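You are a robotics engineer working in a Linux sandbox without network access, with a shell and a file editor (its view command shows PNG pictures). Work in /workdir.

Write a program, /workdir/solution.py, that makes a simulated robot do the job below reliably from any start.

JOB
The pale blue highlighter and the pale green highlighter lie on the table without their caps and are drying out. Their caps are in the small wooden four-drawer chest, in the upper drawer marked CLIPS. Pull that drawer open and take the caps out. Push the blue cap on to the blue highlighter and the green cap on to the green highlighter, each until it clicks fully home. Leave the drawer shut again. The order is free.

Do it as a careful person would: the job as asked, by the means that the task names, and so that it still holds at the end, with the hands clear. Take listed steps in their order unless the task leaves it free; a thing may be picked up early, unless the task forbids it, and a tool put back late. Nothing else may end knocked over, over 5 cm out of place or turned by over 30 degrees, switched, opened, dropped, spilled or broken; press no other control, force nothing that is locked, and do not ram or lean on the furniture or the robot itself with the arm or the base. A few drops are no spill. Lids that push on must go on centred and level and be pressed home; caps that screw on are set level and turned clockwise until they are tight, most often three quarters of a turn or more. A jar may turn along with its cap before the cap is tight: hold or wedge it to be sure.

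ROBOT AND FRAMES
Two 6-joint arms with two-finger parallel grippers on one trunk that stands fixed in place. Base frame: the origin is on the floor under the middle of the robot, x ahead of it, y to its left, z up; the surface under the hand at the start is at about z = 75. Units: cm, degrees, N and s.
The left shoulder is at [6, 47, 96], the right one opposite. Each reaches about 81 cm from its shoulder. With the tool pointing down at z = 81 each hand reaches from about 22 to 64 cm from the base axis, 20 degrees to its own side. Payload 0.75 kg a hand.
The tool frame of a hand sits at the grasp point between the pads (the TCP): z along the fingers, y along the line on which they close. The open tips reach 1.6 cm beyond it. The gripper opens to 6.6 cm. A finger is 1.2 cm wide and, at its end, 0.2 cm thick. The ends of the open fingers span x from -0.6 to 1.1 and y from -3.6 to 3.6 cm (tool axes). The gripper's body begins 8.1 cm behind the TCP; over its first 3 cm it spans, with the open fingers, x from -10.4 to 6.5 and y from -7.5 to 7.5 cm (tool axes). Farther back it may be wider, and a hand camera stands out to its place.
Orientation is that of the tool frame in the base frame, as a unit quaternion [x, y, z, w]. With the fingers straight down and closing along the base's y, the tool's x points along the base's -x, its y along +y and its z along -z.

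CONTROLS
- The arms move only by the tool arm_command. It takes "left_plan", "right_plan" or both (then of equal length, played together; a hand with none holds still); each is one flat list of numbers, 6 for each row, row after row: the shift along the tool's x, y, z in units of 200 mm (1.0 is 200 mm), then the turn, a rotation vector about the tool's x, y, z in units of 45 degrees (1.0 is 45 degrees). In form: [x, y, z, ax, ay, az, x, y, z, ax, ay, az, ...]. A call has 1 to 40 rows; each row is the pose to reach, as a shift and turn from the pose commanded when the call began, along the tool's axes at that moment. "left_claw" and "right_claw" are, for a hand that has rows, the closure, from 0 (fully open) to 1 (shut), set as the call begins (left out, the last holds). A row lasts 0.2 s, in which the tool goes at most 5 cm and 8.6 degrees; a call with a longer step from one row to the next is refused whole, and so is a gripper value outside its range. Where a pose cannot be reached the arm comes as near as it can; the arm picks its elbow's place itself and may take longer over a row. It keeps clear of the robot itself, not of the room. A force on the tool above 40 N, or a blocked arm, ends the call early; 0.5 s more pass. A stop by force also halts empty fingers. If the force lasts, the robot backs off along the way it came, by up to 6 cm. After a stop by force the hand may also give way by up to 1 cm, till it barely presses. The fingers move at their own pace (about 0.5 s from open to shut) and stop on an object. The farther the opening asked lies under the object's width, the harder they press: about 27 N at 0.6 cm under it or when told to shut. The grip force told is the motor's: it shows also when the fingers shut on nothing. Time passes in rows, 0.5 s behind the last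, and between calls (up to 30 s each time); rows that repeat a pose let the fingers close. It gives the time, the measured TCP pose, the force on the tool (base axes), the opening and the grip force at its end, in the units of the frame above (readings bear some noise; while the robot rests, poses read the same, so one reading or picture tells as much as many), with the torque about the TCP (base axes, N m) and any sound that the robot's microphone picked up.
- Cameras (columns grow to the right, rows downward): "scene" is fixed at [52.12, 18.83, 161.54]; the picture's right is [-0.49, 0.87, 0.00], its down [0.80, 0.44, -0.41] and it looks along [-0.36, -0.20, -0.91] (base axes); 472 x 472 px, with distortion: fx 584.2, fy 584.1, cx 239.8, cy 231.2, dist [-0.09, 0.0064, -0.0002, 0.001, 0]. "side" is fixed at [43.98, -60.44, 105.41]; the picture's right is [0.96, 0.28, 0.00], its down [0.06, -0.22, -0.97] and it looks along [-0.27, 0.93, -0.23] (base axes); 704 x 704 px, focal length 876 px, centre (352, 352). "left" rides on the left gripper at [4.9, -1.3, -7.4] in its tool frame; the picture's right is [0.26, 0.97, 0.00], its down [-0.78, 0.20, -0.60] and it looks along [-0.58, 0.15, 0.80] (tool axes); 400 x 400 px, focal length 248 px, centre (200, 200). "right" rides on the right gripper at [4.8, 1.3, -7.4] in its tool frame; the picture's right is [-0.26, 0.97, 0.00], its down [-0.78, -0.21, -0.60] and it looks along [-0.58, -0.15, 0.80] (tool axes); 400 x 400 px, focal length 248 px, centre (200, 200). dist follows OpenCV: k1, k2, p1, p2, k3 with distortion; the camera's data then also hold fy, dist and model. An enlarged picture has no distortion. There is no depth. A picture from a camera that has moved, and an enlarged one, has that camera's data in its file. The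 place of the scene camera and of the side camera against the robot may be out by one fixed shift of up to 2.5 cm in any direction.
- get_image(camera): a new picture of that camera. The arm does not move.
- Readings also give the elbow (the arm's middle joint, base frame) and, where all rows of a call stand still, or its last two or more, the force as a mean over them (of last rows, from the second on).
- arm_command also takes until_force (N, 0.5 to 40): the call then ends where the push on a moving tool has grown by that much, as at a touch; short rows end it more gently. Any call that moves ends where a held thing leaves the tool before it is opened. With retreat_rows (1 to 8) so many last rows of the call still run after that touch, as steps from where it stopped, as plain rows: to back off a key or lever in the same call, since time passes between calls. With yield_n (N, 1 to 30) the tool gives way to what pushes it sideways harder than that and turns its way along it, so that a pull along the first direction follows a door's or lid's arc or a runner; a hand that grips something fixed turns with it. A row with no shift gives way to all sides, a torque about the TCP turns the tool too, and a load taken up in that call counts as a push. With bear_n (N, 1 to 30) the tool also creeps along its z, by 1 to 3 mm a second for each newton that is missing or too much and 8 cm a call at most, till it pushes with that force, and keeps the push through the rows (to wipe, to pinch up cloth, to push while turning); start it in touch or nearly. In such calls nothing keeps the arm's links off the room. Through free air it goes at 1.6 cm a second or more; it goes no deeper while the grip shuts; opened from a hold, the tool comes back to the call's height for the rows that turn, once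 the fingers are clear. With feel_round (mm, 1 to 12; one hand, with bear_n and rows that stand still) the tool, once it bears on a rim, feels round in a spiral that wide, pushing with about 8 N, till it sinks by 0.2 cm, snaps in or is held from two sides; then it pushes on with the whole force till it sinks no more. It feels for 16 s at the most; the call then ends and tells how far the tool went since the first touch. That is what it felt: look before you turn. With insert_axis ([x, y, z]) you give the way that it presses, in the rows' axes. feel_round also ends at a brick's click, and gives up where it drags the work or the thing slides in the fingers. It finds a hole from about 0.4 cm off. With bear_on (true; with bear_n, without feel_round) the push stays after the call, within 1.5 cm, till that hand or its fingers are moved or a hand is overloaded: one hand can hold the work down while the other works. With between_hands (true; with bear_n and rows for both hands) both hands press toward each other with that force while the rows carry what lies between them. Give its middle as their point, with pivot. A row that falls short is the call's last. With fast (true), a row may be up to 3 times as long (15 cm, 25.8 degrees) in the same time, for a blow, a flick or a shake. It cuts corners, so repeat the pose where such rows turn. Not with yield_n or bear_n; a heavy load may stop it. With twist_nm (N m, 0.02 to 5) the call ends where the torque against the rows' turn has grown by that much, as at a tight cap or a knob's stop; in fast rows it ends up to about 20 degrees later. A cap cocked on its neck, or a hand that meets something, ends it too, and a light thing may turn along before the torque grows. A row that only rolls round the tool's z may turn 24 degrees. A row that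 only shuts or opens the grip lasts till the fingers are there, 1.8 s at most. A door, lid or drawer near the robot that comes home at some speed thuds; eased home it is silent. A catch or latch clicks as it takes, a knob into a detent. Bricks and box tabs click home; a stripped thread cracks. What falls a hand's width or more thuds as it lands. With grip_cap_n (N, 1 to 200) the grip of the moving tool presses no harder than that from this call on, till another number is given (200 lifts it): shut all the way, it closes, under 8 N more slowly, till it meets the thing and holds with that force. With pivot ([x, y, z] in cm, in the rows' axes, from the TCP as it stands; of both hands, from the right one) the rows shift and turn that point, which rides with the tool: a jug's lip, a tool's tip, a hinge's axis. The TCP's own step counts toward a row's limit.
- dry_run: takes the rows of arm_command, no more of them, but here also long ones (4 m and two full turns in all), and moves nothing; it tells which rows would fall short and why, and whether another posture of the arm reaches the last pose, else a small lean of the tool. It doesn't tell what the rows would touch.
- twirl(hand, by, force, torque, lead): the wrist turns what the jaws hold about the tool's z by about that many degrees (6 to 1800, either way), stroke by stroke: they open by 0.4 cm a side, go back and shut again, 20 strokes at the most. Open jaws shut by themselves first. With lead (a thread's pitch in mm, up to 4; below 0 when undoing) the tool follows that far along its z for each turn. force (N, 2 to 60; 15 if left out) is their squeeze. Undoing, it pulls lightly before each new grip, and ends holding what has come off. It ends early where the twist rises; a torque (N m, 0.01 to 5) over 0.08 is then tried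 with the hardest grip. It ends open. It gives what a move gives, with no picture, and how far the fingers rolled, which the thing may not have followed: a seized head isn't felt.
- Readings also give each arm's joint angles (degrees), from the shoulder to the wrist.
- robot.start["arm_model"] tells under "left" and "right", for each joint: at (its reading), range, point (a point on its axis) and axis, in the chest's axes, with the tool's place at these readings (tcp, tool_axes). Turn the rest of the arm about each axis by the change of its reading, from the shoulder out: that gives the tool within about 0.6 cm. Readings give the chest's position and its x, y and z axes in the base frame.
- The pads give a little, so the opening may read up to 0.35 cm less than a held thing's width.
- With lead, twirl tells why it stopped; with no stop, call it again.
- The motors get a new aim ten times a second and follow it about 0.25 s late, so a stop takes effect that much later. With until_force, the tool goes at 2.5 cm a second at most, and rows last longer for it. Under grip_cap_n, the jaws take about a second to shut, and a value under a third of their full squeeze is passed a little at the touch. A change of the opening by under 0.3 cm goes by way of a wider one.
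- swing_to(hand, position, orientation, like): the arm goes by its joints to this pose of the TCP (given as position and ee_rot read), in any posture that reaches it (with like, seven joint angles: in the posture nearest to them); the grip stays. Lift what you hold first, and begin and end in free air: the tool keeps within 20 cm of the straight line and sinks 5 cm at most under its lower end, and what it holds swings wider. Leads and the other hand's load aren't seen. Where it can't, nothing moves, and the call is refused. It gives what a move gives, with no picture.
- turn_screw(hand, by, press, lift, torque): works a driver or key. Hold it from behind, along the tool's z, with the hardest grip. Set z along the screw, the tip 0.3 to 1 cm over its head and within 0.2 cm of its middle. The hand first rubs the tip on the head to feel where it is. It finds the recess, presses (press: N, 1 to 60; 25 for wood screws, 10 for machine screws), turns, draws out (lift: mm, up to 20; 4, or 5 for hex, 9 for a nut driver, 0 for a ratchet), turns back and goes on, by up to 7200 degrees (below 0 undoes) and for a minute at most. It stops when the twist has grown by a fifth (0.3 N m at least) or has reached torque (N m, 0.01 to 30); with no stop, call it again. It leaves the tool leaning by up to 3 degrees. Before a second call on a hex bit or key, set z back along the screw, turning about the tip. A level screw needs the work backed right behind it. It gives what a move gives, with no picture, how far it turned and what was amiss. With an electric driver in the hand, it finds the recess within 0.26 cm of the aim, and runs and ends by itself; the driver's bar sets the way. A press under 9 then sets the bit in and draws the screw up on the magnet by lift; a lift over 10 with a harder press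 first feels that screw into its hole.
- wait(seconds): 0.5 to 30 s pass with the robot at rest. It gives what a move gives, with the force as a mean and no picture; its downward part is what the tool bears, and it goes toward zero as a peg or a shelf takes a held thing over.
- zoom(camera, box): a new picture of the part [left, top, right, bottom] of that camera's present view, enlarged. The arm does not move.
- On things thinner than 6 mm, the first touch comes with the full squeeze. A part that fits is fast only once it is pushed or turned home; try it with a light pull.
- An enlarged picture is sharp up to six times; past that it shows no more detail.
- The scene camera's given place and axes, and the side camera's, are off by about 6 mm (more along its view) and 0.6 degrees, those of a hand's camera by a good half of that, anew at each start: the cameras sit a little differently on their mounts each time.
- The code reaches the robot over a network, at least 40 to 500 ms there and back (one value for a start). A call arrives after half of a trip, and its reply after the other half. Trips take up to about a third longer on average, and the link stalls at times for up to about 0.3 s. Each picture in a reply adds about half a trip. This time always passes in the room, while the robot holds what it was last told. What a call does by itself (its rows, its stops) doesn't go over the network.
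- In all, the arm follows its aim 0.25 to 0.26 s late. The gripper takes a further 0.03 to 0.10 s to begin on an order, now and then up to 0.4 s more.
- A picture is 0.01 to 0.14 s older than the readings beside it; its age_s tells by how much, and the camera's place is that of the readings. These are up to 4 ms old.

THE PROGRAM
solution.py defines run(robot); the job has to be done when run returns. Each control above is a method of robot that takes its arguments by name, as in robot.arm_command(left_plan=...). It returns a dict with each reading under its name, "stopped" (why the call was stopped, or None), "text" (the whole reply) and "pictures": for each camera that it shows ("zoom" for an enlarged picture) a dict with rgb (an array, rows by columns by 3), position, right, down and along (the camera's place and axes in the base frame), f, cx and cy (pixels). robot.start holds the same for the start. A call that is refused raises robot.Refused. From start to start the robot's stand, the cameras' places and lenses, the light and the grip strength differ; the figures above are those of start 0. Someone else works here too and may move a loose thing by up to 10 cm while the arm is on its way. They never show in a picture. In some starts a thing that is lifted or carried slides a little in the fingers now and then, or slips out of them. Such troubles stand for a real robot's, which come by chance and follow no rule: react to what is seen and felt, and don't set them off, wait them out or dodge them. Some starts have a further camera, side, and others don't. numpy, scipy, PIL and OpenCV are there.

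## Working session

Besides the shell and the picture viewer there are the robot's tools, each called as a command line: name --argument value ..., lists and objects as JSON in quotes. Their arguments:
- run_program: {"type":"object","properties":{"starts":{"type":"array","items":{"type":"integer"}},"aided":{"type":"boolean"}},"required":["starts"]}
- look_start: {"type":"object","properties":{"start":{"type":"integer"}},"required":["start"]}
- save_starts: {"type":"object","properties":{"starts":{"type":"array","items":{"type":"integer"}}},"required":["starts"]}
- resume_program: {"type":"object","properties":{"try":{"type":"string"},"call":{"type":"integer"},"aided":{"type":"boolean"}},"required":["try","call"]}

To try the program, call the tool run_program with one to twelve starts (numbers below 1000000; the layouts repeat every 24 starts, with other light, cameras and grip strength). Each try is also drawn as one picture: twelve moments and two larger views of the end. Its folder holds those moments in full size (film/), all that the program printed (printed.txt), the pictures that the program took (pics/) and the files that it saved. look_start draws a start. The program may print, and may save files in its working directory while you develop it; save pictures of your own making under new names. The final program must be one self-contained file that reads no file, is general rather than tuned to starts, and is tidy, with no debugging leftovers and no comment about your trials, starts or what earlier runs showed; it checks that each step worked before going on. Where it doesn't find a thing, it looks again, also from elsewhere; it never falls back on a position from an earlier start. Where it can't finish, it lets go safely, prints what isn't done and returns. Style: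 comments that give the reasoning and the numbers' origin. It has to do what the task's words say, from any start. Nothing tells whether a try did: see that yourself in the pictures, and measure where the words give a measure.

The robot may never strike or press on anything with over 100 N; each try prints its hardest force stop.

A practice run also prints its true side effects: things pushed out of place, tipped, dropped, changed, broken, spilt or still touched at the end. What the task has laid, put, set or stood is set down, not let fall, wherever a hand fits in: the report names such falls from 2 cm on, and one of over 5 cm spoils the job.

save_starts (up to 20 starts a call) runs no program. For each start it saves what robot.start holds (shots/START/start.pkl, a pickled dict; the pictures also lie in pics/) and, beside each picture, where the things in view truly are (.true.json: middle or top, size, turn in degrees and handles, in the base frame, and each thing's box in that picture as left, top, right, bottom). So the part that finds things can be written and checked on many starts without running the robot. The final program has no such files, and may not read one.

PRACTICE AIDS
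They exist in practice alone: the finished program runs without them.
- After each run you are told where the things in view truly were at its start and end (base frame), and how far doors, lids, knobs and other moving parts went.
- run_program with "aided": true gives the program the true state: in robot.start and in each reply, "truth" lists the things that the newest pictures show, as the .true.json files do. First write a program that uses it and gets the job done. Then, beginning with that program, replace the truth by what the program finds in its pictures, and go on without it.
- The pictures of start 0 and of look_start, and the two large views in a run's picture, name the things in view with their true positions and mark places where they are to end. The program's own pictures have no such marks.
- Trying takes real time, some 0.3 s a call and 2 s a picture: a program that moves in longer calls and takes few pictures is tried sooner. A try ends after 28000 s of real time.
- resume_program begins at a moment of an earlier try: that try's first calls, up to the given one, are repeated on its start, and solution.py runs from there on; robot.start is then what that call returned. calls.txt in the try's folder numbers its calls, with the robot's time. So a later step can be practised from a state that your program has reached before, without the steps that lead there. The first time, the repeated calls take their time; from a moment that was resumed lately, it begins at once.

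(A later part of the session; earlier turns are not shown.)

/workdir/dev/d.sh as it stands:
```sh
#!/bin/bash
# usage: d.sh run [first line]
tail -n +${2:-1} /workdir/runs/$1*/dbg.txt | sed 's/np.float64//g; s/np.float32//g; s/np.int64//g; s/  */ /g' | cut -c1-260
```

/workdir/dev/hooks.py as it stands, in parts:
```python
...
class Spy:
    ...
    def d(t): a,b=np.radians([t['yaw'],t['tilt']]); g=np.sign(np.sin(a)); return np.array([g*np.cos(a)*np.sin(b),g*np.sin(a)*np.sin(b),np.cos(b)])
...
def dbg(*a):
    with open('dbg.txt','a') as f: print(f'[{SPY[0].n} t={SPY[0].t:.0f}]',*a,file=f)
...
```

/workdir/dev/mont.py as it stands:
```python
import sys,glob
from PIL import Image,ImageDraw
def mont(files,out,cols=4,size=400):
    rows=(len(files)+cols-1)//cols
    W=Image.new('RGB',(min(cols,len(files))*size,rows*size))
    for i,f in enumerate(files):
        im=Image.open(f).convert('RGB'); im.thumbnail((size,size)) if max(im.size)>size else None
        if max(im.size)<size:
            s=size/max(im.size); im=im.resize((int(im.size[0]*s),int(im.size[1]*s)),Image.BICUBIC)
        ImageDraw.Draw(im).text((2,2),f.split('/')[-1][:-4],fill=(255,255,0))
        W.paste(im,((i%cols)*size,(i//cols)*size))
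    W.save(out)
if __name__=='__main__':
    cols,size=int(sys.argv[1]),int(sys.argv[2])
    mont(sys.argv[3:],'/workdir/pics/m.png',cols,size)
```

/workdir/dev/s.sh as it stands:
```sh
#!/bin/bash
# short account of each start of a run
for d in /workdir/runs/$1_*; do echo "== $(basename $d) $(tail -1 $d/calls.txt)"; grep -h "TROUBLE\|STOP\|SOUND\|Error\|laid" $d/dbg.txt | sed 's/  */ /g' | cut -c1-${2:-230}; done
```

```bash
cd /workdir; dev/s.sh 022 200 | cut -c1-220; dev/d.sh 022_start1/ 2>/dev/null | head -5; cat runs/022_start1/dbg.txt | sed 's/np.float64//g; s/np.float32//g; s/np.int64//g; s/  */ /g' | cut -c1-200 | sed -n 14,100p
```

```text
== 022_start1 295 397.7 s zoom
[119 t=152] SOUND heard snap
[144 t=189] laid [ 0.02 -0.57 0.19]
[173 t=226] TROUBLE something is in the fingers' way [[28.3, -8.7, 75.6, -3.0, 90], [38.0, -9.3, 78.8, -53.0, 90], [28.3, -3.4, 75.6, 3.0, 90], [30.8, 6.0, 85.0, -89.0, 0]]
[185 t=242] TROUBLE something is in the fingers' way [[28.3, -8.7, 75.6, -3.0, 90], [38.0, -9.3, 79.0, -82.0, 90], [28.3, -3.4, 75.6, 3.0, 90], [31.5, 6.0, 85.0, -89.0, 0]]
[197 t=257] TROUBLE something is in the fingers' way [[28.3, -8.7, 75.6, -3.0, 90], [38.1, -9.2, 79.2, -96.0, 89], [28.3, -3.4, 75.6, 3.0, 90], [32.1, 5.6, 85.0, -87.0, 0]]
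[217 t=280] TROUBLE the drawer has not gone all the way [[28.3, -8.7, 75.6, -3.0, 90], [38.1, -9.2, 79.4, -104.0, 89], [28.3, -3.4, 75.6, 3.0, 90], [31.2, 5.7, 85.0, -87.0, 0]]
[249 t=318] TROUBLE something is in the fingers' way [[28.3, -8.7, 75.6, -3.0, 90], [38.1, -9.2, 79.5, -109.0, 89], [28.3, -3.4, 75.6, 3.0, 90], [31.2, 5.9, 85.0, -87.0, 0]]
[282 t=367] TROUBLE the left camera does not find what the right hand holds [[28.3, -8.7, 75.6, -3.0, 90], [33.0, -17.2, 92.1, -29.0, 57], [32.4, -7.1, 102.7, -40.0, 59], [28.3, -3.4, 75.6, 3.0, 90]]
[286 t=384] STOP stopped in row 12 (left hand): the force on the tool passed its limit at 40 N (the readings are from after the stop); the commanded pose is now the measured one
[286 t=384] TROUBLE the left arm was stopped on its way [[28.3, -8.7, 75.6, -3.0, 90], [30.1, -15.2, 87.7, -147.0, 67], [30.6, -6.1, 104.1, -31.0, 66], [28.3, -3.4, 75.6, 3.0, 90]]
[295 t=394] TROUBLE the left camera does not find what the right hand holds [[28.3, -8.7, 75.6, -3.0, 90], [29.7, -16.1, 88.4, -165.0, 77], [36.5, -3.5, 88.5, -51.0, 159], [28.3, -3.4, 75.6, 3.0, 90]]
== 022_start10 279 363.8 s get_image
[55 t=67] TROUBLE it is no longer where it was seen [[38.6, -7.8, 75.6, -152.0, 90], [43.0, -4.4, 75.6, -90.0, 90], [35.1, 15.6, 85.0, -90.0, 0], [35.1, 11.6, 85.0, -90.0, 0]]
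[130 t=162] SOUND heard snap
[155 t=199] laid [-0.73 0.24 0.41]
[189 t=239] STOP stopped in row 1 (left hand): the force on the tool passed its limit at 40 N (the readings are from after the stop); the commanded pose is now the measured one
[236 t=300] SOUND heard snap
[260 t=335] laid [-1.03 -0.01 0.31]
== 022_start11 256 334.9 s get_image
[116 t=142] SOUND heard snap
[140 t=178] laid [-0.25 0.48 0.15]
[213 t=271] SOUND heard snap
[237 t=307] laid [0.15 0.21 0.36]
== 022_start5 264 369.1 s get_image
[43 t=53] TROUBLE the drawer has not gone all the way [[33.0, -4.3, 75.6, -90.0, 90], [43.0, -4.3, 75.6, -90.0, 90], [34.8, 15.8, 85.0, -91.0, 0]]
[129 t=171] SOUND heard snap
[153 t=210] laid [ 0.73 -1.54 -0.09]
[230 t=316] SOUND heard snap
[255 t=356] laid [ 0.76 -0.83 0.25]
[258 t=364] TROUBLE the chest is not where it was [[32.9, -4.3, 75.6, 0.0, 90], [43.0, -4.0, 75.6, -1.0, 90], [43.0, 1.3, 75.6, 0.0, 90], [32.9, 1.1, 75.6, 0.0, 90]]
[261 t=366] TROUBLE the chest is not where it was [[32.9, -4.3, 75.6, 0.0, 90], [43.0, -4.0, 75.6, -1.0, 90], [43.0, 1.3, 75.6, 0.0, 90], [32.9, 1.1, 75.6, 0.0, 90]]
[264 t=369] TROUBLE the chest is not where it was [[32.9, -4.3, 75.6, 0.0, 90], [43.0, -4.0, 75.6, -1.0, 90], [43.0, 1.3, 75.6, 0.0, 90], [32.9, 1.1, 75.6, 0.0, 90]]
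== 022_start6 256 336.2 s get_image
[115 t=143] SOUND heard snap
[140 t=181] laid [0.81 0.08 0.19]
[213 t=272] SOUND heard snap
[237 t=309] laid [ 0.4 -0.16 0.52]
[252 t=332] SOUND heard thud
== 022_start7 290 399.4 s get_image
[126 t=166] SOUND heard snap
[151 t=207] laid [ 0.15 -0.3 -0.06]
[246 t=329] SOUND heard snap
[271 t=370] laid [0.43 0.12 0.13]
== 022_start8 718 783.8 s arm_command
[164 t=197] TROUBLE the nib does not go into the cap [[28.4, -23.6, 83.6, -78.0, 55], [43.0, -14.4, 75.6, -90.0, 90], [26.4, -11.6, 89.5, 104.0, 53], [35.1, 1.6, 85.0, -90.0, 0]]
[242 t=279] TROUBLE the nib does not go into the cap [[28.2, -23.5, 84.4, -91.0, 56], [43.0, -14.4, 75.6, -90.0, 90], [27.3, -10.5, 89.9, 91.0, 55], [35.1, 1.6, 85.0, -90.0, 0]]
[322 t=366] TROUBLE the nib does not go into the cap [[31.3, -14.2, 85.4, -79.0, 56], [43.0, -14.4, 75.6, -90.0, 90], [28.5, -1.9, 91.1, 104.0, 56], [35.1, 1.6, 85.0, -90.0, 0]]
[400 t=446] TROUBLE the nib does not go into the cap [[31.9, -14.2, 86.5, -79.0, 56], [43.0, -14.4, 75.6, -90.0, 90], [28.9, -1.7, 92.8, 104.0, 57], [35.1, 1.6, 85.0, -90.0, 0]]
[480 t=530] TROUBLE the nib does not go into the cap [[31.3, -14.7, 85.1, -77.0, 56], [43.0, -14.4, 75.6, -90.0, 90], [28.6, -2.4, 91.2, 107.0, 56], [35.1, 1.6, 85.0, -90.0, 0]]
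[558 t=612] TROUBLE the nib does not go into the cap [[31.7, -14.1, 86.3, -79.0, 55], [43.0, -14.4, 75.6, -90.0, 90], [28.4, -1.6, 92.4, 103.0, 55], [35.1, 1.6, 85.0, -90.0, 0]]
[638 t=699] TROUBLE the nib does not go into the cap [[31.2, -14.9, 84.5, -76.0, 56], [43.0, -14.4, 75.6, -90.0, 90], [28.6, -2.0, 90.7, 107.0, 56], [35.1, 1.6, 85.0, -90.0, 0]]
[718 t=784] TROUBLE the nib does not go into the cap [[31.7, -14.3, 86.3, -79.0, 55], [43.0, -14.4, 75.6, -90.0, 90], [28.7, -1.8, 92.4, 104.0, 55], [35.1, 1.6, 85.0, -90.0, 0]]
== 022_start9 292 388.5 s get_image
[39 t=42] TROUBLE the fingers missed the knob [[33.0, -9.4, 75.6, -90.0, 90], [43.0, -9.4, 75.6, -90.0, 90]]
[58 t=66] TROUBLE the drawer has not gone all the way [[33.0, -9.4, 75.6, -90.0, 90], [43.0, -9.4, 75.6, -90.0, 90], [35.0, 10.1, 85.0, -89.0, 0], [35.1, 6.1, 85.0, -89.0, 0]]
[133 t=166] SOUND heard snap
[157 t=204] laid [0.58 0.34 0.08]
[233 t=303] SOUND heard snap
[257 t=341] laid [ 0.2 -0.25 0.31]
[272 t=364] TROUBLE the fingers missed the knob [[33.3, -9.0, 75.6, -1.0, 90], [43.0, -9.2, 75.6, 0.0, 90], [43.0, -3.8, 75.6, 0.0, 90], [33.4, -3.6, 75.6, 0.0, 90]]
[51 t=62] track [27.85 -8.83 76.38] 0.97 133 0.05
[51 t=62] miss [-0.09 -0.32 -5.88 1.47 0.6 0.04]
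[54 t=65] track [27.87 -8.71 76.16] 0.99 156 0.08
[54 t=65] miss [-0.07 0.17 -2.61 0.78 -0.08 0.39]
[57 t=68] track [27.95 -8.57 76.14] 0.96 160 0.08
[57 t=68] miss [ 0.04 0.12 -0.02 -0.69 0.05 0.13]
[58 t=70] shut 1.38
[62 t=76] chest [31.67 16.95 73.5 -1.45 3.71 5.69] 10.86 [0.83 0. 0.91 0.67 0.81] 0.82
[63 t=76] cap [ 7.49 -0.21 10.07] [0.06 0.03 1. ] 0.98 0.07
[63 t=76] cap [ 7.4 -4.04 10.21] [0.06 0.04 1. ] 0.84 -0.15
[63 t=76] grip left (((0.0), (20.0), (-13.0)), (0.6)) 3.4
[66 t=80] track [30. 9.85 84.09] 0.74 171 0.07
[66 t=80] miss [ 0.34 -0.49 -8.91 -1.12 0.3 -3.3 ]
[69 t=84] track [30.39 9.94 84.1 ] 0.77 209 0.07
[69 t=84] miss [ 0.3 0.04 -4.98 -0.04 0.18 0.93]
[72 t=87] track [30.7 10.01 84.07] 0.75 273 0.11
[72 t=87] miss [ 0.27 -0.03 -2.44 0.81 0.2 0.78]
[75 t=90] track [30.97 10.14 84.11] 0.8 280 0.17
[75 t=90] miss [ 0.17 -0.06 0.12 0.31 0.31 1.33]
[76 t=92] shut 1.38
[79 t=95] held left [ 0.21 0.18 -0.97 -2.2 -13.85 -1.09] [0.59] [166]
[80 t=95] held right [-0.03 0.01 0.02 0.56 -0.64 0.41] [0.73] [312]
[80 t=95] meet [ -1. -22. 23. 0. 35. 4.]
[84 t=112] held left [-0.27 0.09 0.92 0.6 14.12 -0.1 ] [0.86] [175]
[85 t=112] held right [ 0.01 0.02 -0.15 0.36 0.92 0.42] [0.88] [309]
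[86 t=112] greet [-0.25 -1.63 -2.54 -1.8 3.41 2.73] [0.53] [306]
[90 t=122] joint [ 1.44 0.42 1.86 -2.16 0.43 -0.88] [0.85 0.79 0.55 0.9 ] [303 174 232 163] s [0.49 1.58 0.61] [ 2.08 -0.77 0.48] TRUE [1.42 0.24 1.86] -88/56 89/52
[94 t=127] joint [ 0.16 -0.23 2.92 -0.79 -5.09 -1.8 ] [0.9 0.81 0.83 0.9 ] [310 113 242 181] s [-0.3 0. 0.4] [0.92 3.31 1.28] TRUE [ 0.19 -0.59 3.09] -88/55 90/52
[98 t=130] joint [ 0.26 0.03 2.41 0.8 -0.31 0.41] [0.88 0.87 0.8 0.84] [295 133 212 181] s [ 0.16 -0.12 0.12] [-0.56 0.58 -0.27] TRUE [ 0.28 -0.36 2.56] -88/55 93/57
[102 t=134] joint [ 0.15 -0. 2.48 0.07 1.04 0.45] [0.83 0.85 0.86 0.83] [298 124 219 179] s [ 0. 0. -0.04] [ 0.04 -0.47 -0.26] TRUE [ 0.19 -0.46 2.62] -88/55 93/57
[108 t=139] joint [-0.05 -0.06 1.39 0.19 0.66 -0.1 ] [0.89 0.77 0.85 0.78] [263 161 203 167] s [-0.04 0.04 -0.04] [-0.31 0.13 -0.1 ] TRUE [-0.02 -0.4 1.57] -88/55 92/56
[112 t=142] joint [ 0.07 0.1 0.48 -0.94 2.87 0.26] [0.86 0.7 0.89 0.76] [249 171 205 161] s [0.12 0.16 0.24] [ 0.65 -2.17 -0.14] TRUE [-0.09 -0.17 0.77] -88/55 92/56
[116 t=146] joint [ 0. -0.03 0.09 -0.18 0.33 0.48] [0.92 0.75 0.77 0.77] [177 145 166 175] s [-0.12 -0.12 -0.16] [ 0.2 -0.3 -0.47] TRUE [ 0.02 -0.28 0.27] -89/55 91/53
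[119 t=152] SOUND heard snap
[120 t=153] force 12
[124 t=156] joint [ 0.04 0. -0.1 -0.51 0.01 0.54] [0.9 0.74 0.78 0.75] [166 155 131 182] s [-0.04 0.04 0. ] [-0.17 -0.09 -0.09] TRUE [-0.01 -0.28 0.05] -89/55 91/53
[132 t=173] held right [-0.17 -0. -0.06 -0.2 0.22 0.06] [0.86] [405]
[138 t=182] put 3.0 [ 0.31 0.55 0.07 0.84 -0.62 0.08]
[144 t=189] table right 1 False [27.97 -8.4 76.35] [-0.02 1. 0.02] 1.0 64 0.09
[144 t=189] table right 4 False [37.54 -9.44 76.39] [-0.03 1. 0. ] 1.0 52 -0.13
[144 t=189] laid [ 0.02 -0.57 0.19]
[147 t=194] table right 1 False [28.03 -8.39 76.34] [-0.03 1. 0.01] 1.0 64 0.09
[147 t=194] table right 4 False [37.6 -9.44 76.36] [-0.03 1. 0.01] 1.0 52 -0.13
[147 t=194] grip right (((0.0), (30.0), (0.0)), (0.75)) 3.4
[150 t=198] track [37.86 -8.73 76.98] 0.9 89 -0.14
[150 t=198] miss [ 0.26 0.7 -8.34 -0.24 -0.22 0.19]
[153 t=202] track [37.9 -8.94 76.24] 0.98 130 -0.11
[153 t=202] miss [-0.03 -0.25 -5.78 1.63 -0.03 0.08]
[156 t=205] track [37.94 -8.88 76.13] 0.94 158 -0.12
[156 t=205] miss [ 0.1 0.1 -2.64 0.67 0.33 0.02]
[159 t=208] track [37.97 -8.82 76.07] 0.94 158 -0.11
[159 t=208] miss [ 0.03 0.09 0. -0.15 0.08 -0. ]
[160 t=210] shut 1.38
[164 t=213] chest [31.53 16.95 73.39 -2.3 3.87 5.42] 10.54 [0.94 0. 0.8 0.85 1. ] 0.92
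[165 t=213] cap [ 7.3 -3.99 10.23] [0.06 0.05 1. ] 0.92 -0.2
[165 t=213] grip left (((0.0), (25.0), (0.0)), (0.2)) 2.3
[168 t=218] track [30.46 5.74 84.5 ] 0.69 166 -0.18
[168 t=218] miss [ 0.52 -1.31 -8.87 -1.11 -0.9 -14.05]
[171 t=222] track [30.65 5.61 84.64] 0.77 214 -0.15
[171 t=222] miss [ 0.09 -0.13 -4.96 -0.64 -0.24 -3.74]
[173 t=226] TROUBLE something is in the fingers' way [[28.3, -8.7, 75.6, -3.0, 90], [38.0, -9.3, 78.8, -53.0, 90], [28.3, -3.4, 75.6, 3.0, 90], [30.8, 6.0, 85.0, -89.0, 0]]
[176 t=229] chest [31.69 16.57 73.17 -4.11 4.27 5.05] 10.31 [0.93 0. 0.87 0.94 1. ] 0.93
[177 t=229] cap [ 7.25 -3.95 10.25] [0.06 0.06 1. ] 0.92 -0.19
[177 t=229] grip left (((0.0), (25.0), (-7.0)), (0.23)) 2.3
[180 t=234] track [31. 5.99 84.31] 0.65 168 -0.18
[180 t=234] miss [ 0.78 -1.15 -8.11 -1.71 -1.15 -12.13]
[183 t=238] track [31.17 5.89 84.46] 0.73 224 -0.18
[183 t=238] miss [ 0.22 0.03 -4.87 -0.93 -0.23 -5.83]
[185 t=242] TROUBLE something is in the fingers' way [[28.3, -8.7, 75.6, -3.0, 90], [38.0, -9.3, 79.0, -82.0, 90], [28.3, -3.4, 75.6, 3.0, 90], [31.5, 6.0, 85.0, -89.0, 0]]
[188 t=245] chest [31.68 16.51 73.18 -4.83 4.41 5.14] 9.61 [0.9 0. 0.85 0.71 1. ] 0.88
[189 t=245] cap [ 7.21 -3.97 10.21] [0.05 0.06 1. ] 0.98 -0.2
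[189 t=245] grip left (((0.0), (25.0), (-18.0)), (0.42)) 2.8
[192 t=249] track [31.88 6.24 84.27] 0.82 182 -0.2
[192 t=249] miss [ 1.08 -1.14 -8. -1.75 -1.02 -4.52]
[195 t=253] track [32.21 6.16 84.28] 0.83 232 -0.18
[195 t=253] miss [ 0.32 -0.17 -4.65 -0.98 -0.16 -0.26]
[197 t=257] TROUBLE something is in the fingers' way [[28.3, -8.7, 75.6, -3.0, 90], [38.1, -9.2, 79.2, -96.0, 89], [28.3, -3.4, 75.6, 3.0, 90], [32.1, 5.6, 85.0, -87.0, 0]]
[200 t=262] chest [30.95 17.48 74.5 -2.36 4.98 6.56] 9.65 [0.62 0.45 0. 0. 0.43 1. ] 0.63
[203 t=265] chest [32.57 18.77 72.82 -0.37 4.37 8.97] 9.62 [1. 0.52 0. 0. 1. 1. ] 0.83
[206 t=268] chest [33.09 18.66 73.11 -0.68 3.76 9.56] 9.62 [1. 0.95 0. 0. 0. 1. ] 0.97
[209 t=271] chest [33.25 18.63 73.17 -0.81 3.71 9.98] 9.62 [1. 0.95 0. 0. 0. 1. ] 0.97
[213 t=276] slid [-1.36 -0.05 0.01 0.42 0.04 0.22] 1.17
[217 t=280] chest [32.34 18.82 72.95 -0.49 3.73 8.03] 9.99 [1. 0.51 0. 0. 1. 1. ] 0.83
[217 t=280] TROUBLE the drawer has not gone all the way [[28.3, -8.7, 75.6, -3.0, 90], [38.1, -9.2, 79.4, -104.0, 89], [28.3, -3.4, 75.6, 3.0, 90], [31.2, 5.7, 85.0, -87.0, 0]]
[220 t=282] chest [32.22 18.81 72.88 -0.36 3.8 7.75] 9.96 [0.97 0.57 0. 0. 1. 1. ] 0.85
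[223 t=286] chest [32.62 18.73 73.01 -0.71 3.4 8.2 ] 9.95 [1. 0.92 0. 0. 1. 1. ] 0.97
[226 t=288] chest [32.87 18.67 73.19 -0.72 3.1 8.5 ] 9.95 [1. 0.95 0. 0. 0. 1. ] 0.97
```

```bash
cd /workdir; cat > dev/d.sh <<'E'
#!/bin/bash
# usage: d.sh run [first line] [last line] [width]
sed -n "${2:-1},${3:-9999}p" /workdir/runs/$1/dbg.txt | sed 's/np.float64//g; s/np.float32//g; s/np.int64//g; s/  */ /g; s/\(TROUBLE[^[]*\)\[\[.*/\1/' | cut -c1-${4:-170}
E
dev/d.sh 022_start1 1 13; dev/d.sh 022_start1 101 140; python3 dev/mont.py 4 400 runs/022_start1/film/0[5-9]* runs/022_start1/film/1*
```

```text
[21 t=22] chest [32.1 18.88 72.76 -0.9 3.67 4.38] 0.0 [1. 0.93 0.71 0.83 0.93] 0.9
[23 t=22] CLIPS [0.75 0.49]
[26 t=27] chest [32.79 18.18 73.35 -1.71 3.58 5.13] 0.09 [0.93 0.97 0.97 0.97 0.98] 0.97
[29 t=30] chest [33. 18.14 73.48 -1.72 3.52 5.64] 0.1 [0.96 1. 1. 1. 0.96] 0.97
[32 t=33] chest [33.21 18.09 73.62 -1.59 3.34 6.01] 0.1 [0.95 1. 1. 1. 0.94] 0.96
[35 t=35] chest [33.34 18.08 73.7 -1.56 3.23 6.01] 0.1 [0.87 1. 0. 1. 0.97] 0.95
[38 t=43] slid [-10.95 -0.73 -0.02 0.47 -0.21 1.06] 1.14
[42 t=48] chest [32.52 19.2 72.94 -0.44 3.4 6.86] 11.02 [1. 0.49 0. 0. 1. 0.97] 0.82
[45 t=53] table right 4 False [37.69 -9.41 76.3 ] [-0.03 1. -0.01] 1.0 52 -0.15
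[45 t=53] table right 4 False [27.67 -9.85 76.01] [-0.04 1. -0. ] 0.96 49 0.11
[45 t=53] grip right (((0.0), (30.0), (0.0)), (0.71)) 3.4
[48 t=58] track [27.82 -8.69 77.09] 0.9 92 0.04
[48 t=58] miss [ 0.14 1.26 -8.05 0.38 0.16 -0.27]
[229 t=291] chest [33.17 18.68 73.23 -0.85 3.08 9.05] 9.95 [1. 0.89 0. 0. 0. 1. ] 0.93
[233 t=296] slid [-0.96 0. 0.01 -0.06 0.11 0.22] 1.14
[237 t=301] chest [32.29 18.96 72.98 -0.53 3.54 7.08] 10.38 [1. 0.51 0. 0. 1. 1. ] 0.84
[240 t=306] chest [31.49 16.69 73.47 -1.86 3.83 5.8 ] 10.14 [0.86 0. 0.92 0.62 0.83] 0.84
[241 t=306] cap [ 7.23 -3.94 10.31] [0.07 0.05 1. ] 0.9 -0.18
[241 t=306] grip left (((0.0), (25.0), (-7.0)), (0.45)) 2.3
[244 t=310] track [30.6 5.73 84.41] 0.85 171 -0.17
[244 t=310] miss [ 0.23 -1.04 -8.91 -0.98 -0.7 -10.76]
[247 t=315] track [30.89 5.71 84.44] 0.69 224 -0.17
[247 t=315] miss [ 0.35 0.1 -5.02 -0.65 -0.04 -3.79]
[249 t=318] TROUBLE something is in the fingers' way 
[252 t=322] chest [31.44 16.43 73.23 -4.22 4.3 5.45] 9.62 [0.9 0. 0.82 0.92 1. ] 0.9
[253 t=322] cap [ 7.17 -4.04 10.11] [0.07 0.06 1. ] 0.92 -0.21
[253 t=322] grip left (((270.0), (20.0), (0.0)), (0.09)) 3.4
[256 t=329] track [30.7 6.88 84.2 ] 0.72 152 -0.36
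[256 t=329] miss [ 0.3 -0.05 -7.98 -1.55 -0.16 -11.37]
[259 t=333] track [31.13 6.94 84.09] 0.86 187 -0.38
[259 t=333] miss [ 0.45 -0.07 -4.75 0.58 -1.13 -0.75]
[262 t=336] track [31.6 7.08 83.87] 0.88 229 -0.35
[262 t=336] miss [ 0.32 0.06 -2.47 0.22 -1.39 -0.62]
[265 t=339] track [31.9 7.2 83.87] 0.8 255 -0.38
[265 t=339] miss [ 0.32 0.07 0.13 -0.42 -0.37 -0.1 ]
[268 t=341] track [32.11 7.19 83.82] 0.89 283 -0.4
[268 t=341] miss [ 0.28 0.03 0.15 -0.46 -0.13 0.43]
[271 t=343] track [32.09 7.12 83.89] 0.75 280 -0.38
[271 t=343] miss [-0.48 0.26 -0.32 1.03 0.31 0.67]
[272 t=350] shut 1.54
[275 t=353] held left [-0.87 0.02 -0.83 -1.85 -0.3 -0.37] [0.44] [241]
[276 t=353] held right [-0.02 0.02 0.06 1.24 -0.46 0.99] [0.9] [305]
[276 t=353] meet [ -1. -31. 20. 0. 35. 4.]
[280 t=367] held left [-0.63 -0.06 0.53 0.4 17.49 -0.04] [0.49] [212]
[281 t=367] held right [-0.01 0. -0.01 -0.08 -0.2 -0.01] [0.81] [305]
[282 t=367] greet [0.04 1.34 1.75 8.14 1.71 3.25] [0.38] [371]
[282 t=367] TROUBLE the left camera does not find what the right hand holds 
[283 t=367] held left [-0.56 -0.01 0.09 -1.49 12.54 0.09] [0.53] [227]
[284 t=367] held right [ 0. -0.01 0.04 -0.17 -0.29 -0.15] [0.86] [303]
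[284 t=367] meet [ -4. -28. 15. 10. 25. 4.]
[286 t=384] STOP stopped in row 12 (left hand): the force on the tool passed its limit at 40 N (the readings are from after the stop); the commanded pose is now the measu
[286 t=384] TROUBLE the left arm was stopped on its way 
[288 t=385] held left [ -1.84 0.05 -1.14 -0.02 -16.66 -0.27] [0.31] [200]
```

View /workdir/pics/m.png

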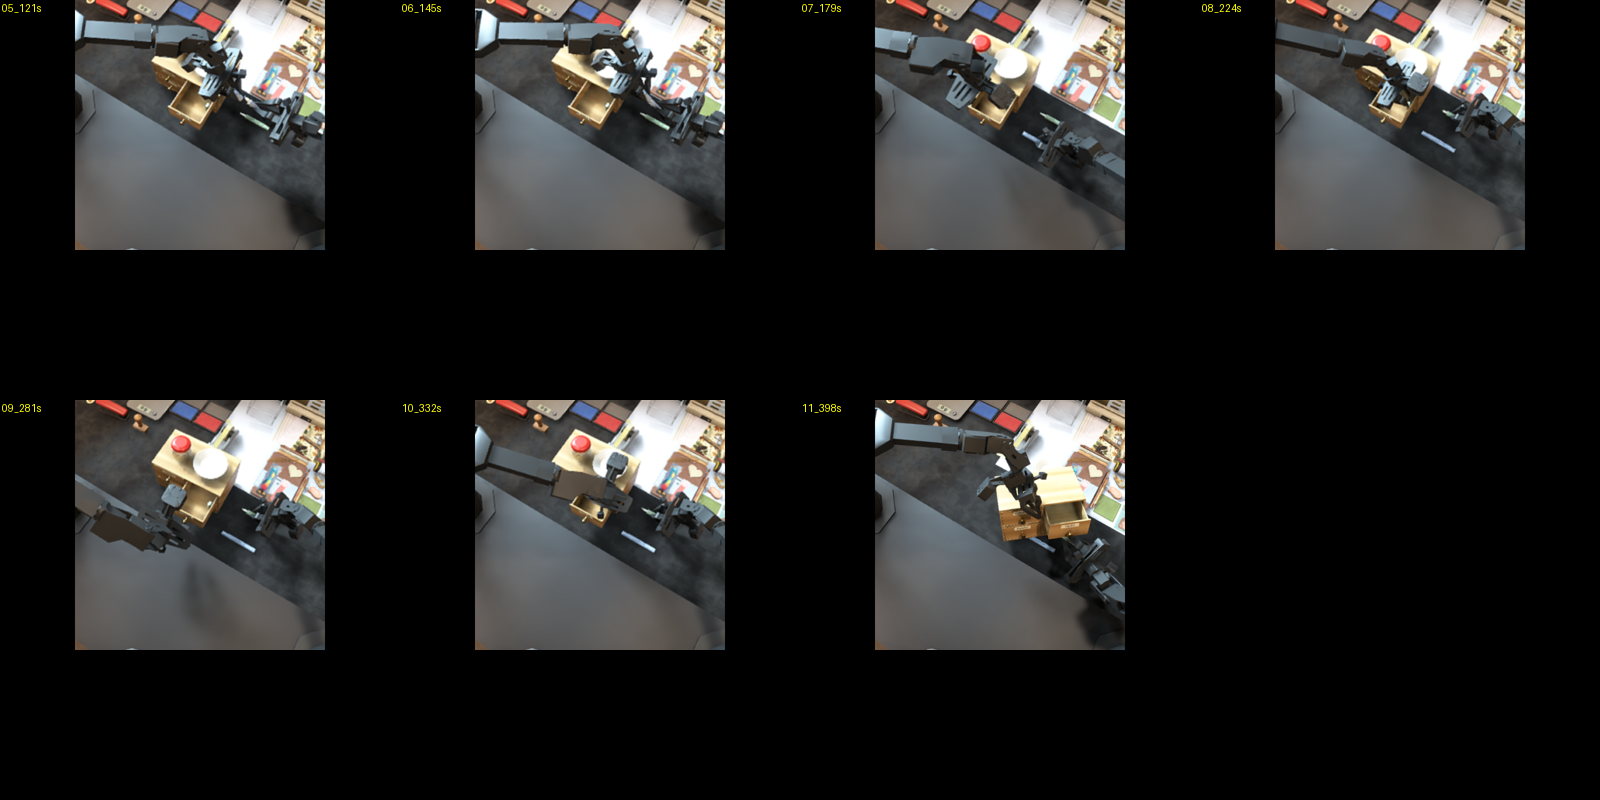

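```bash
cd /workdir; echo S5; dev/d.sh 022_start5 | grep "chest\|slid\|TROUBLE\|grip left"; echo S9; dev/d.sh 022_start9 | grep "chest\|slid\|TROUBLE\|grip left"; echo S10;  dev/d.sh 022_start10 | grep -A22 "^.17[89] \|^.18[0-2] " | head -30
```

```text
S5
[21 t=25] chest [41.76 22.59 76.41 3.39 -5.06 -1.62] -0.0 [1. 0.97 1. 0.96 0.94] 0.96
[26 t=30] chest [41.01 21.49 76.41 2.92 -4.75 -2.97] 0.03 [1. 1. 1. 1. 0.94] 0.97
[29 t=33] chest [40.63 21.32 76.19 2.92 -4.26 -3.45] 0.04 [1. 1. 1. 0.97 0.93] 0.97
[32 t=37] chest [40.35 21.15 76.02 3.01 -3.95 -3.94] 0.04 [1. 1. 1. 1. 0.95] 0.98
[35 t=40] chest [40.16 21.14 75.88 3.04 -3.81 -3.97] 0.03 [1. 1. 0. 1. 0.94] 0.97
[39 t=48] slid [-10.97 0.44 0.1 -0.64 -0.21 -0.68] 1.42
[43 t=53] chest [41.36 20.76 76.61 3.73 -7.55 -6.25] 11.57 [0.18 0.1 0. 0.33 0. 1. ] 0.26
[43 t=53] TROUBLE the drawer has not gone all the way 
[66 t=86] chest [41.11 23.62 75.97 4.21 -4.01 -3.09] 11.05 [0.91 0. 0. 0. 0.67] 0.87
[67 t=86] grip left (((0.0), (15.0), (-13.0)), (0.63)) 3.4
[176 t=239] chest [40.87 23.86 75.79 5.34 -4.28 -3.21] 10.81 [0.97 0. 1. 0.85 1. ] 0.97
[177 t=239] grip left (((0.0), (20.0), (-13.0)), (0.27)) 3.4
[258 t=364] chest [40.31 23.55 77.61 5.9 -8.19 -5.89] 10.9 [0.02 0.25 0. 0. 0. 0.21] 0.13
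[258 t=364] TROUBLE the chest is not where it was 
[261 t=366] chest [40.68 24.33 77.66 6.84 -9.88 -3.07] 10.93 [0.02 0.19 0. 0. 0. 0.17] 0.1
[261 t=366] TROUBLE the chest is not where it was 
[264 t=369] chest [40.57 23.92 77.51 6.7 -8.33 -4.92] 10.91 [0. 0.25 0. 0. 0.33 0.17] 0.12
[264 t=369] TROUBLE the chest is not where it was 
S9
[21 t=22] chest [35.43 19.35 72.64 0.17 5.45 3.56] 0.0 [1. 1. 1. 1. 0.99] 0.99
[26 t=27] chest [36.39 18.4 73.76 -1.06 4.95 4.4 ] 1.34 [0.03 1. 1. 1. 1. ] 0.85
[29 t=30] chest [36.47 18.53 74.19 -1.22 7.36 4.74] 1.32 [0. 0.49 0. 0. 0.2 1. ] 0.66
[32 t=33] chest [36.7 18.29 74.43 -0.21 7.4 5.61] 1.32 [0. 0.58 0.1 0. 0.17 0.99] 0.63
[35 t=36] chest [36.73 18.42 74.69 -0.93 3.36 5.25] 1.32 [0. 0.54 0.75 0. 0.85 0.97] 0.79
[39 t=42] TROUBLE the fingers missed the knob 
[42 t=45] chest [36.1 18.53 73.62 -0.81 5.06 4.33] 0.08 [0. 1. 1. 1. 1. 0.95] 0.98
[45 t=48] chest [36.78 18.45 73.96 -0.95 4.65 4.88] 0.07 [1. 1. 1. 1. 1.] 1.0
[48 t=51] chest [37.01 18.34 74.1 -1.08 4.71 5.11] 0.07 [1. 1. 0. 1. 0.94] 0.97
[51 t=53] chest [37.24 18.33 74.2 -1.27 4.45 5.18] 0.07 [1. 1. 0. 1. 0.97] 0.99
[54 t=61] slid [-10.88 -0.41 0.03 0.6 -0.35 1.08] 1.43
[58 t=66] chest [36.28 19.4 73.29 0.93 8.85 8.86] 9.95 [0.2 0.43 0. 0. 0. 0.86] 0.42
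[58 t=66] TROUBLE the drawer has not gone all the way 
[78 t=94] chest [35.44 17.37 74.38 0.29 4.72 4.1 ] 10.73 [0.91 0. 1. 0.85 1. ] 0.93
[79 t=94] grip left (((0.0), (15.0), (-18.0)), (0.61)) 3.4
[177 t=229] chest [35.3 17.6 74.26 0.99 4.53 3.88] 10.62 [0.93 0. 1. 0.71 1. ] 0.94
[178 t=229] grip left (((0.0), (25.0), (-13.0)), (0.12)) 3.4
[260 t=349] chest [34.19 18.19 74.6 -1.09 6.54 3.69] 10.63 [0.59 0.48 0. 0. 0.24 0.97] 0.6
[263 t=352] chest [34.71 18.32 74.71 -1.09 5.7 4.16] 10.63 [0.67 0.54 0. 0. 0. 1. ] 0.67
[266 t=355] chest [35.42 18.52 74.52 -0.89 5.01 4.9 ] 10.63 [0.73 0.53 0. 0. 0. 1. ] 0.68
[269 t=358] chest [35.94 18.78 74.22 -0.3 5.63 5.25] 10.63 [0.25 0.47 0. 0. 0. 1. ] 0.53
[272 t=364] TROUBLE the fingers missed the knob 
[275 t=366] chest [35.75 19.45 72.97 0.54 5.31 5.24] 10.6 [0.96 0.6 0. 0. 1. 1. ] 0.87
[278 t=369] chest [36.51 19.49 73.24 0.31 4.65 6.21] 10.58 [1. 1. 0. 0. 0. 1.] 1.0
[281 t=372] chest [36.87 19.42 73.47 0.06 4.36 6.51] 10.58 [1. 0.98 0. 0. 0. 1. ] 0.99
[284 t=375] chest [37.1 19.38 73.63 -0. 4.09 6.73] 10.58 [1. 0.99 0. 0. 0. 1. ] 0.99
[288 t=384] slid [10.46 0.33 -0.04 -0.64 0.55 -1.43] 1.43
[292 t=388] chest [36.58 18.63 73.4 -0.5 6.22 5.65] -0.15 [0.77 0.76 0.9 0.91 0.87] 0.84
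S10
[179 t=228] track [35.2 11.34 84.86] 0.75 191 -0.2
[179 t=228] miss [-0.94 -0.8 -9.4 -1.33 0.84 -9.43]
[182 t=232] track [35.03 11.39 84.77] 0.8 225 -0.2
[182 t=232] miss [-0.12 0.13 -4.86 0.04 0.21 -3.13]
[185 t=235] track [34.96 11.39 84.77] 0.8 291 -0.16
[185 t=235] miss [-0.12 -0.05 -2.46 0.12 0.21 1.04]
[188 t=238] track [34.91 11.38 84.78] 0.82 307 -0.18
[188 t=238] miss [-0.05 -0.05 0.03 -0.55 -0.02 -2.45]
[189 t=239] STOP stopped in row 1 (left hand): the force on the tool passed its limit at 40 N (the readings are from after the stop); the commanded pose is now the measur
[189 t=239] shut 1.35
[192 t=242] held left [-0.16 0.02 -0.06 -1.5 -0.18 -1.71] [0.8] [148]
[193 t=242] held right [ 0. 0.01 0.09 0.34 -0.63 0.31] [0.78] [308]
[193 t=242] meet [-10. -31. 11. 10. 35. 4.]
[197 t=257] held left [-0.03 0.01 0.08 0.39 1.42 0.17] [0.91] [151]
[198 t=257] held right [-0.02 -0.01 0.07 0.21 0.93 -0.16] [0.76] [271]
[199 t=257] greet [-0.7 -0.23 -0.76 0.25 -1.3 3.13] [0.8] [445]
[203 t=268] joint [ 1.24 -0.3 4.04 0.23 -3.13 -1.34] [0.81 0.88 0.83 0.94] [298 84 198 135] s [-0.12 -0.24 -0.24] [-0.34 3.07 0.71] TRUE [ 1.21 -0.4 4.19] -77/57 102/54
[207 t=272] joint [ 0.05 -0.11 3.19 -0.48 -0.21 -0.54] [0.78 0.93 0.86 0.92] [265 90 262 148] s [-0.1 -0.05 0. ] [0.26 0.17 0.02] TRUE [ 0.07 -0.14 3.31] -77/56 104/57
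[211 t=276] joint [ 0.26 0.12 2.6 0.32 -0.1 0.75] [0.81 0.88 0.87 0.88] [258 115 241 141] s [ 0. 0.08 -0.04] [-0.19 -0.07 -0.02] TRUE [ 0.29 -0. 2.73] -77/56 106/57
[215 t=279] joint [ 0.12 -0.14 2.52 -0.1 -0.18 0.12] [0.83 0.92 0.86 0.9 ] [294 115 231 144] s [ 0. -0.04 0. ] [-0.03 0.04 -0.07] TRUE [ 0.12 -0.15 2.67] -77/56 105/57
[219 t=282] joint [-0.11 -0. 2.43 -0.16 0.28 0.07] [0.81 0.88 0.88 0.88] [263 114 226 146] s [-0.04 -0.04 -0.04] [-0.01 -0.14 -0.25] TRUE [-0.07 -0.08 2.56] -77/56 104/57
[225 t=287] joint [-0.04 -0.06 1.4 -0.49 1.36 0.18] [0.77 0.74 0.85 0.87] [227 127 213 141] s [-0.04 -0.04 -0.04] [ 0.42 -0.3 0.06] TRUE [-0.03 -0.12 1.54] -77/56 105/57
[229 t=291] joint [ 0.04 -0.04 0.68 -0.12 0.75 0.42] [0.8 0.76 0.86 0.88] [236 123 206 136] s [0.04 0. 0. ] [-0.48 0.07 -0.23] TRUE [ 0.05 -0.04 0.9 ] -78/56 105/56
[233 t=294] joint [ 0.04 0.02 -0.04 0.09 0.96 0.28] [0.9 0.74 0.77 0.92] [145 133 168 141] s [-0.04 0.04 0.04] [ 0.09 -0.27 -0.55] TRUE [0.04 0.02 0.31] -78/56 103/55
[236 t=300] SOUND heard snap
[237 t=301] force 12
```

```bash
cd /workdir; dev/d.sh 022_start8 1 75 200 | grep -v "track\|chest"
```

```text
[23 t=22] CLIPS [0.75 0.51]
[38 t=43] slid [-10.99 0.04 -0.14 0.89 -0.32 0.24] 1.43
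[45 t=53] table right 4 False [ 32.73 -14.14 76.17] [0.01 1. 0.02] 0.98 50 0.11
[45 t=53] table right 4 False [ 42.65 -14.24 76.37] [0.01 1. 0.02] 1.0 55 -0.14
[45 t=53] grip right (((0.0), (30.0), (0.0)), (0.84)) 3.4
[48 t=58] miss [ 0.28 0.01 -8.41 -0.19 0.35 -0.36]
[51 t=62] miss [-0.12 -0.22 -5.72 0.43 0.04 -0.09]
[54 t=65] miss [ 0.01 -0. -2.8 -0.33 0.19 -0.14]
[57 t=67] miss [-0.18 -0.08 -0.19 -0.79 0.55 -0.05]
[60 t=70] miss [-0.04 0.1 0.02 0.23 0.09 -0.01]
[61 t=72] shut 1.37
[66 t=78] cap [ 7.46 -0.18 10.13] [-0.04 0.06 1. ] 1.0 0.1
[66 t=78] cap [ 7.41 -4.01 10.16] [-0.03 0.07 1. ] 0.98 -0.12
[66 t=78] grip left (((0.0), (20.0), (-13.0)), (0.66)) 3.4
[69 t=82] miss [ 0.25 -0.31 -9.82 0.7 0.91 -2.04]
[72 t=86] miss [-0.13 0.32 -4.75 -0.12 -0.1 0.88]
[75 t=89] miss [ 0.21 0.05 -2.34 0.58 0.37 1.67]
[78 t=92] miss [ 0.12 0.32 0.16 -1.1 -1.19 -3.14]
[81 t=94] miss [0.26 0.08 0.02 0.89 0.64 3.47]
[84 t=97] miss [ 0.23 0.22 -0.25 0.37 0.42 0.41]
[85 t=99] shut 1.37
[88 t=102] held left [ 0.3 0.06 -0.24 -0.42 7.01 -0.56] [0.76] [172]
[89 t=102] held right [ 0.07 0.02 -0.05 1.9 0.18 1.41] [0.77] [314]
[89 t=102] meet [-10. -31. 11. 10. 35. 4.]
[93 t=116] held left [-0. -0.04 -0.11 1.62 -1.37 2.39] [0.77] [158]
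[94 t=116] held right [-0.02 0. -0.01 -1.02 1.33 -0.51] [0.91] [309]
[95 t=116] greet [-1.08 -2.12 -2.44 3.84 5.2 -0.06] [0.53] [383]
[99 t=129] joint [ 1.76 -0.32 2.11 4.11 -5.95 0.1 ] [0.9 0.83 0.78 0.74] [305 145 214 167] s [0. 0.85 1.58] [-4.13 5.9 -1.1 ] TRUE [ 1.83 -0.37 2.04] -79/55 99/46
[103 t=133] joint [ 3.38 0.01 1.27 0.54 -2.95 -0.23] [0.93 0.95 0.78 0.82] [257 112 219 168] s [0. 0.5 0.15] [-0.38 -0.76 0.19] TRUE [ 3.39 -0.06 1.38] -78/55 100/48
[107 t=139] joint [ 1.23 -0.14 1.95 0.3 -5.48 -0.53] [0.92 0.99 0.89 0.85] [267 131 215 165] s [-0.08 -0.04 0.04] [0.02 2.82 0.34] TRUE [ 1.26 -0.25 2.05] -78/55 101/49
[111 t=142] joint [ 1.43 0.07 1.33 0.24 -2.01 -0.22] [0.92 0.92 0.88 0.79] [256 140 235 162] s [0.04 0.12 0.08] [-0.18 0.45 0.02] TRUE [1.45 0.01 1.49] -78/55 101/54
[115 t=146] joint [ 2.11 -0.34 1.46 0.44 -1.49 0.28] [0.87 0.9 0.85 0.82] [264 93 223 164] s [0.08 0. 0.08] [-0.11 -0.26 -0.55] TRUE [ 2.11 -0.41 1.55] -78/55 102/54
[119 t=150] joint [ 2.14 -0.2 1.75 0.01 -2.58 -0.59] [0.88 0.97 0.87 0.88] [260 116 217 165] s [0. 0. 0.] [0.09 0.02 0.28] TRUE [ 2.11 -0.26 1.86] -78/55 102/53
[123 t=154] joint [ 1.9 -0. 1.53 0.16 -1.34 0.19] [0.87 0.92 0.88 0.83] [255 118 222 166] s [0. 0. 0.] [-0.07 -0.14 -0.01] TRUE [ 1.92 -0.13 1.64] -78/55 103/54
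[127 t=158] joint [ 2.24 0.05 1.65 0.14 -1.74 0.1 ] [0.82 0.92 0.89 0.83] [259 114 211 167] s [ 0. 0. -0.04] [ 0.03 -0.19 0.14] TRUE [ 2.24 -0.07 1.7 ] -78/55 103/53
[131 t=163] joint [ 1.03 -0.51 1.9 -0.13 -0.83 0.17] [0.88 0.96 0.87 0.8 ] [274 97 225 164] s [ 0. -0.08 0.04] [ 0.05 0.35 -0.28] TRUE [ 1.04 -0.62 1.99] -78/55 104/55
[135 t=166] joint [ 1.3 -0.2 1.8 -0.14 -0.9 0.31] [0.88 0.93 0.89 0.8 ] [263 101 232 165] s [ 0. 0.04 -0.08] [-0.26 0.01 -0. ] TRUE [ 1.27 -0.33 1.92] -78/55 104/54
[139 t=170] joint [ 1.47 -0.02 1.87 -0.19 -1.47 0.39] [0.86 0.94 0.85 0.84] [260 125 221 167] s [0. 0. 0.04] [0.11 0.19 0.34] TRUE [ 1.43 -0.15 1.98] -78/55 104/54
[143 t=174] joint [ 1.53 -0.36 1.81 0.16 -0.99 0.76] [0.88 0.91 0.9 0.86] [266 92 220 159] s [ 0. 0. -0.04] [ 0.05 -0.24 -0.58] TRUE [ 1.53 -0.47 1.95] -78/55 104/54
[147 t=178] joint [ 0.81 -0.16 2.07 -0.01 -1.1 -0.03] [0.91 0.97 0.85 0.86] [270 128 219 154] s [-0.04 0. -0.04] [0.11 0.26 0.47] TRUE [ 0.86 -0.3 2.21] -78/55 103/54
[151 t=182] joint [ 1.84 0.16 1.72 -0.26 -1.46 0.3 ] [0.87 0.91 0.88 0.82] [253 120 225 163] s [ 0.04 0.04 -0.04] [-0.18 0.07 0.27] TRUE [1.87 0.04 1.73] -78/55 104/54
[155 t=186] joint [ 1.26 -0.3 1.82 0.13 -0.25 0.22] [0.92 0.93 0.88 0.82] [265 102 225 162] s [0. 0. 0.04] [-0.04 -0.04 -0.36] TRUE [ 1.31 -0.42 1.85] -78/55 104/55
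[159 t=190] joint [ 1.13 0.06 2.04 0.14 -1.12 0.28] [0.92 0.96 0.87 0.86] [264 132 224 159] s [ 0. 0. -0.04] [ 0.12 -0.01 0.17] TRUE [ 1.14 -0.03 2.09] -78/55 104/54
[163 t=193] joint [ 1.37 -0.09 1.99 -0.43 -1.7 -0.09] [0.94 0.94 0.87 0.8 ] [263 125 220 156] s [0. 0. 0.04] [0.09 0.11 0.2 ] TRUE [ 1.41 -0.15 2.12] -78/55 103/54
[164 t=197] TROUBLE the nib does not go into the cap 
[166 t=198] held left [ 0.01 -0. -0.05 -0.46 -0.4 -0.16] [0.83] [150]
[167 t=198] held right [ 0. 0. 0.01 -0.34 1.38 0.05] [0.9] [309]
[167 t=198] meet [-10. -31. 11. 0. 35. 4.]
[171 t=206] held left [-0. 0. 0.04 -0. 1.02 -0.99] [0.79] [151]
[172 t=206] held right [ 0.04 0.01 -0.08 0.5 -1.69 0.22] [0.83] [309]
[173 t=206] greet [-1.03 -0.93 -0.19 -5.18 0.1 4.32] [0.84] [304]
[177 t=218] joint [ 2.84 0.35 2.84 -0.2 0.77 0.07] [0.89 0.97 0.92 0.82] [300 142 142 164] s [0.36 0.61 0.36] [ 0.26 -2.01 -0.22] TRUE [2.81 0.57 2.95] -90/56 91/58
[181 t=222] joint [ 1.11 0.26 2.92 -0.12 -0.94 0.38] [0.89 0.96 0.85 0.82] [306 121 218 160] s [-0.15 -0.1 -0.05] [ 0.51 -0.17 0.51] TRUE [1.21 0.45 2.98] -90/56 92/56
[185 t=226] joint [ 0.94 -0.15 2.25 0.49 -1.02 0.21] [0.83 0.98 0.91 0.81] [278 105 215 160] s [-0.04 0. -0.04] [-0.23 0.04 -0.35] TRUE [0.96 0.05 2.43] -90/56 92/56
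[189 t=230] joint [ 0.81 0.08 2.04 -0.08 -0.96 0.49] [0.88 0.97 0.91 0.82] [272 130 217 152] s [ 0. -0.04 0.04] [ 0.1 0.27 -0.16] TRUE [0.87 0.25 2.12] -90/56 92/56
[193 t=234] joint [ 0.93 -0.01 2.03 0.38 -0.51 0.32] [0.84 0.99 0.9 0.79] [276 132 228 159] s [0.04 0. 0. ] [-0.11 -0.09 0.03] TRUE [0.93 0.17 2.21] -90/56 91/56
[197 t=237] joint [ 1.58 0.21 2.02 0.18 -1.86 0.28] [0.9 0.98 0.92 0.84] [266 124 215 161] s [0. 0.04 0. ] [-0.14 0.15 0.08] TRUE [1.54 0.35 2.18] -90/56 92/55
```

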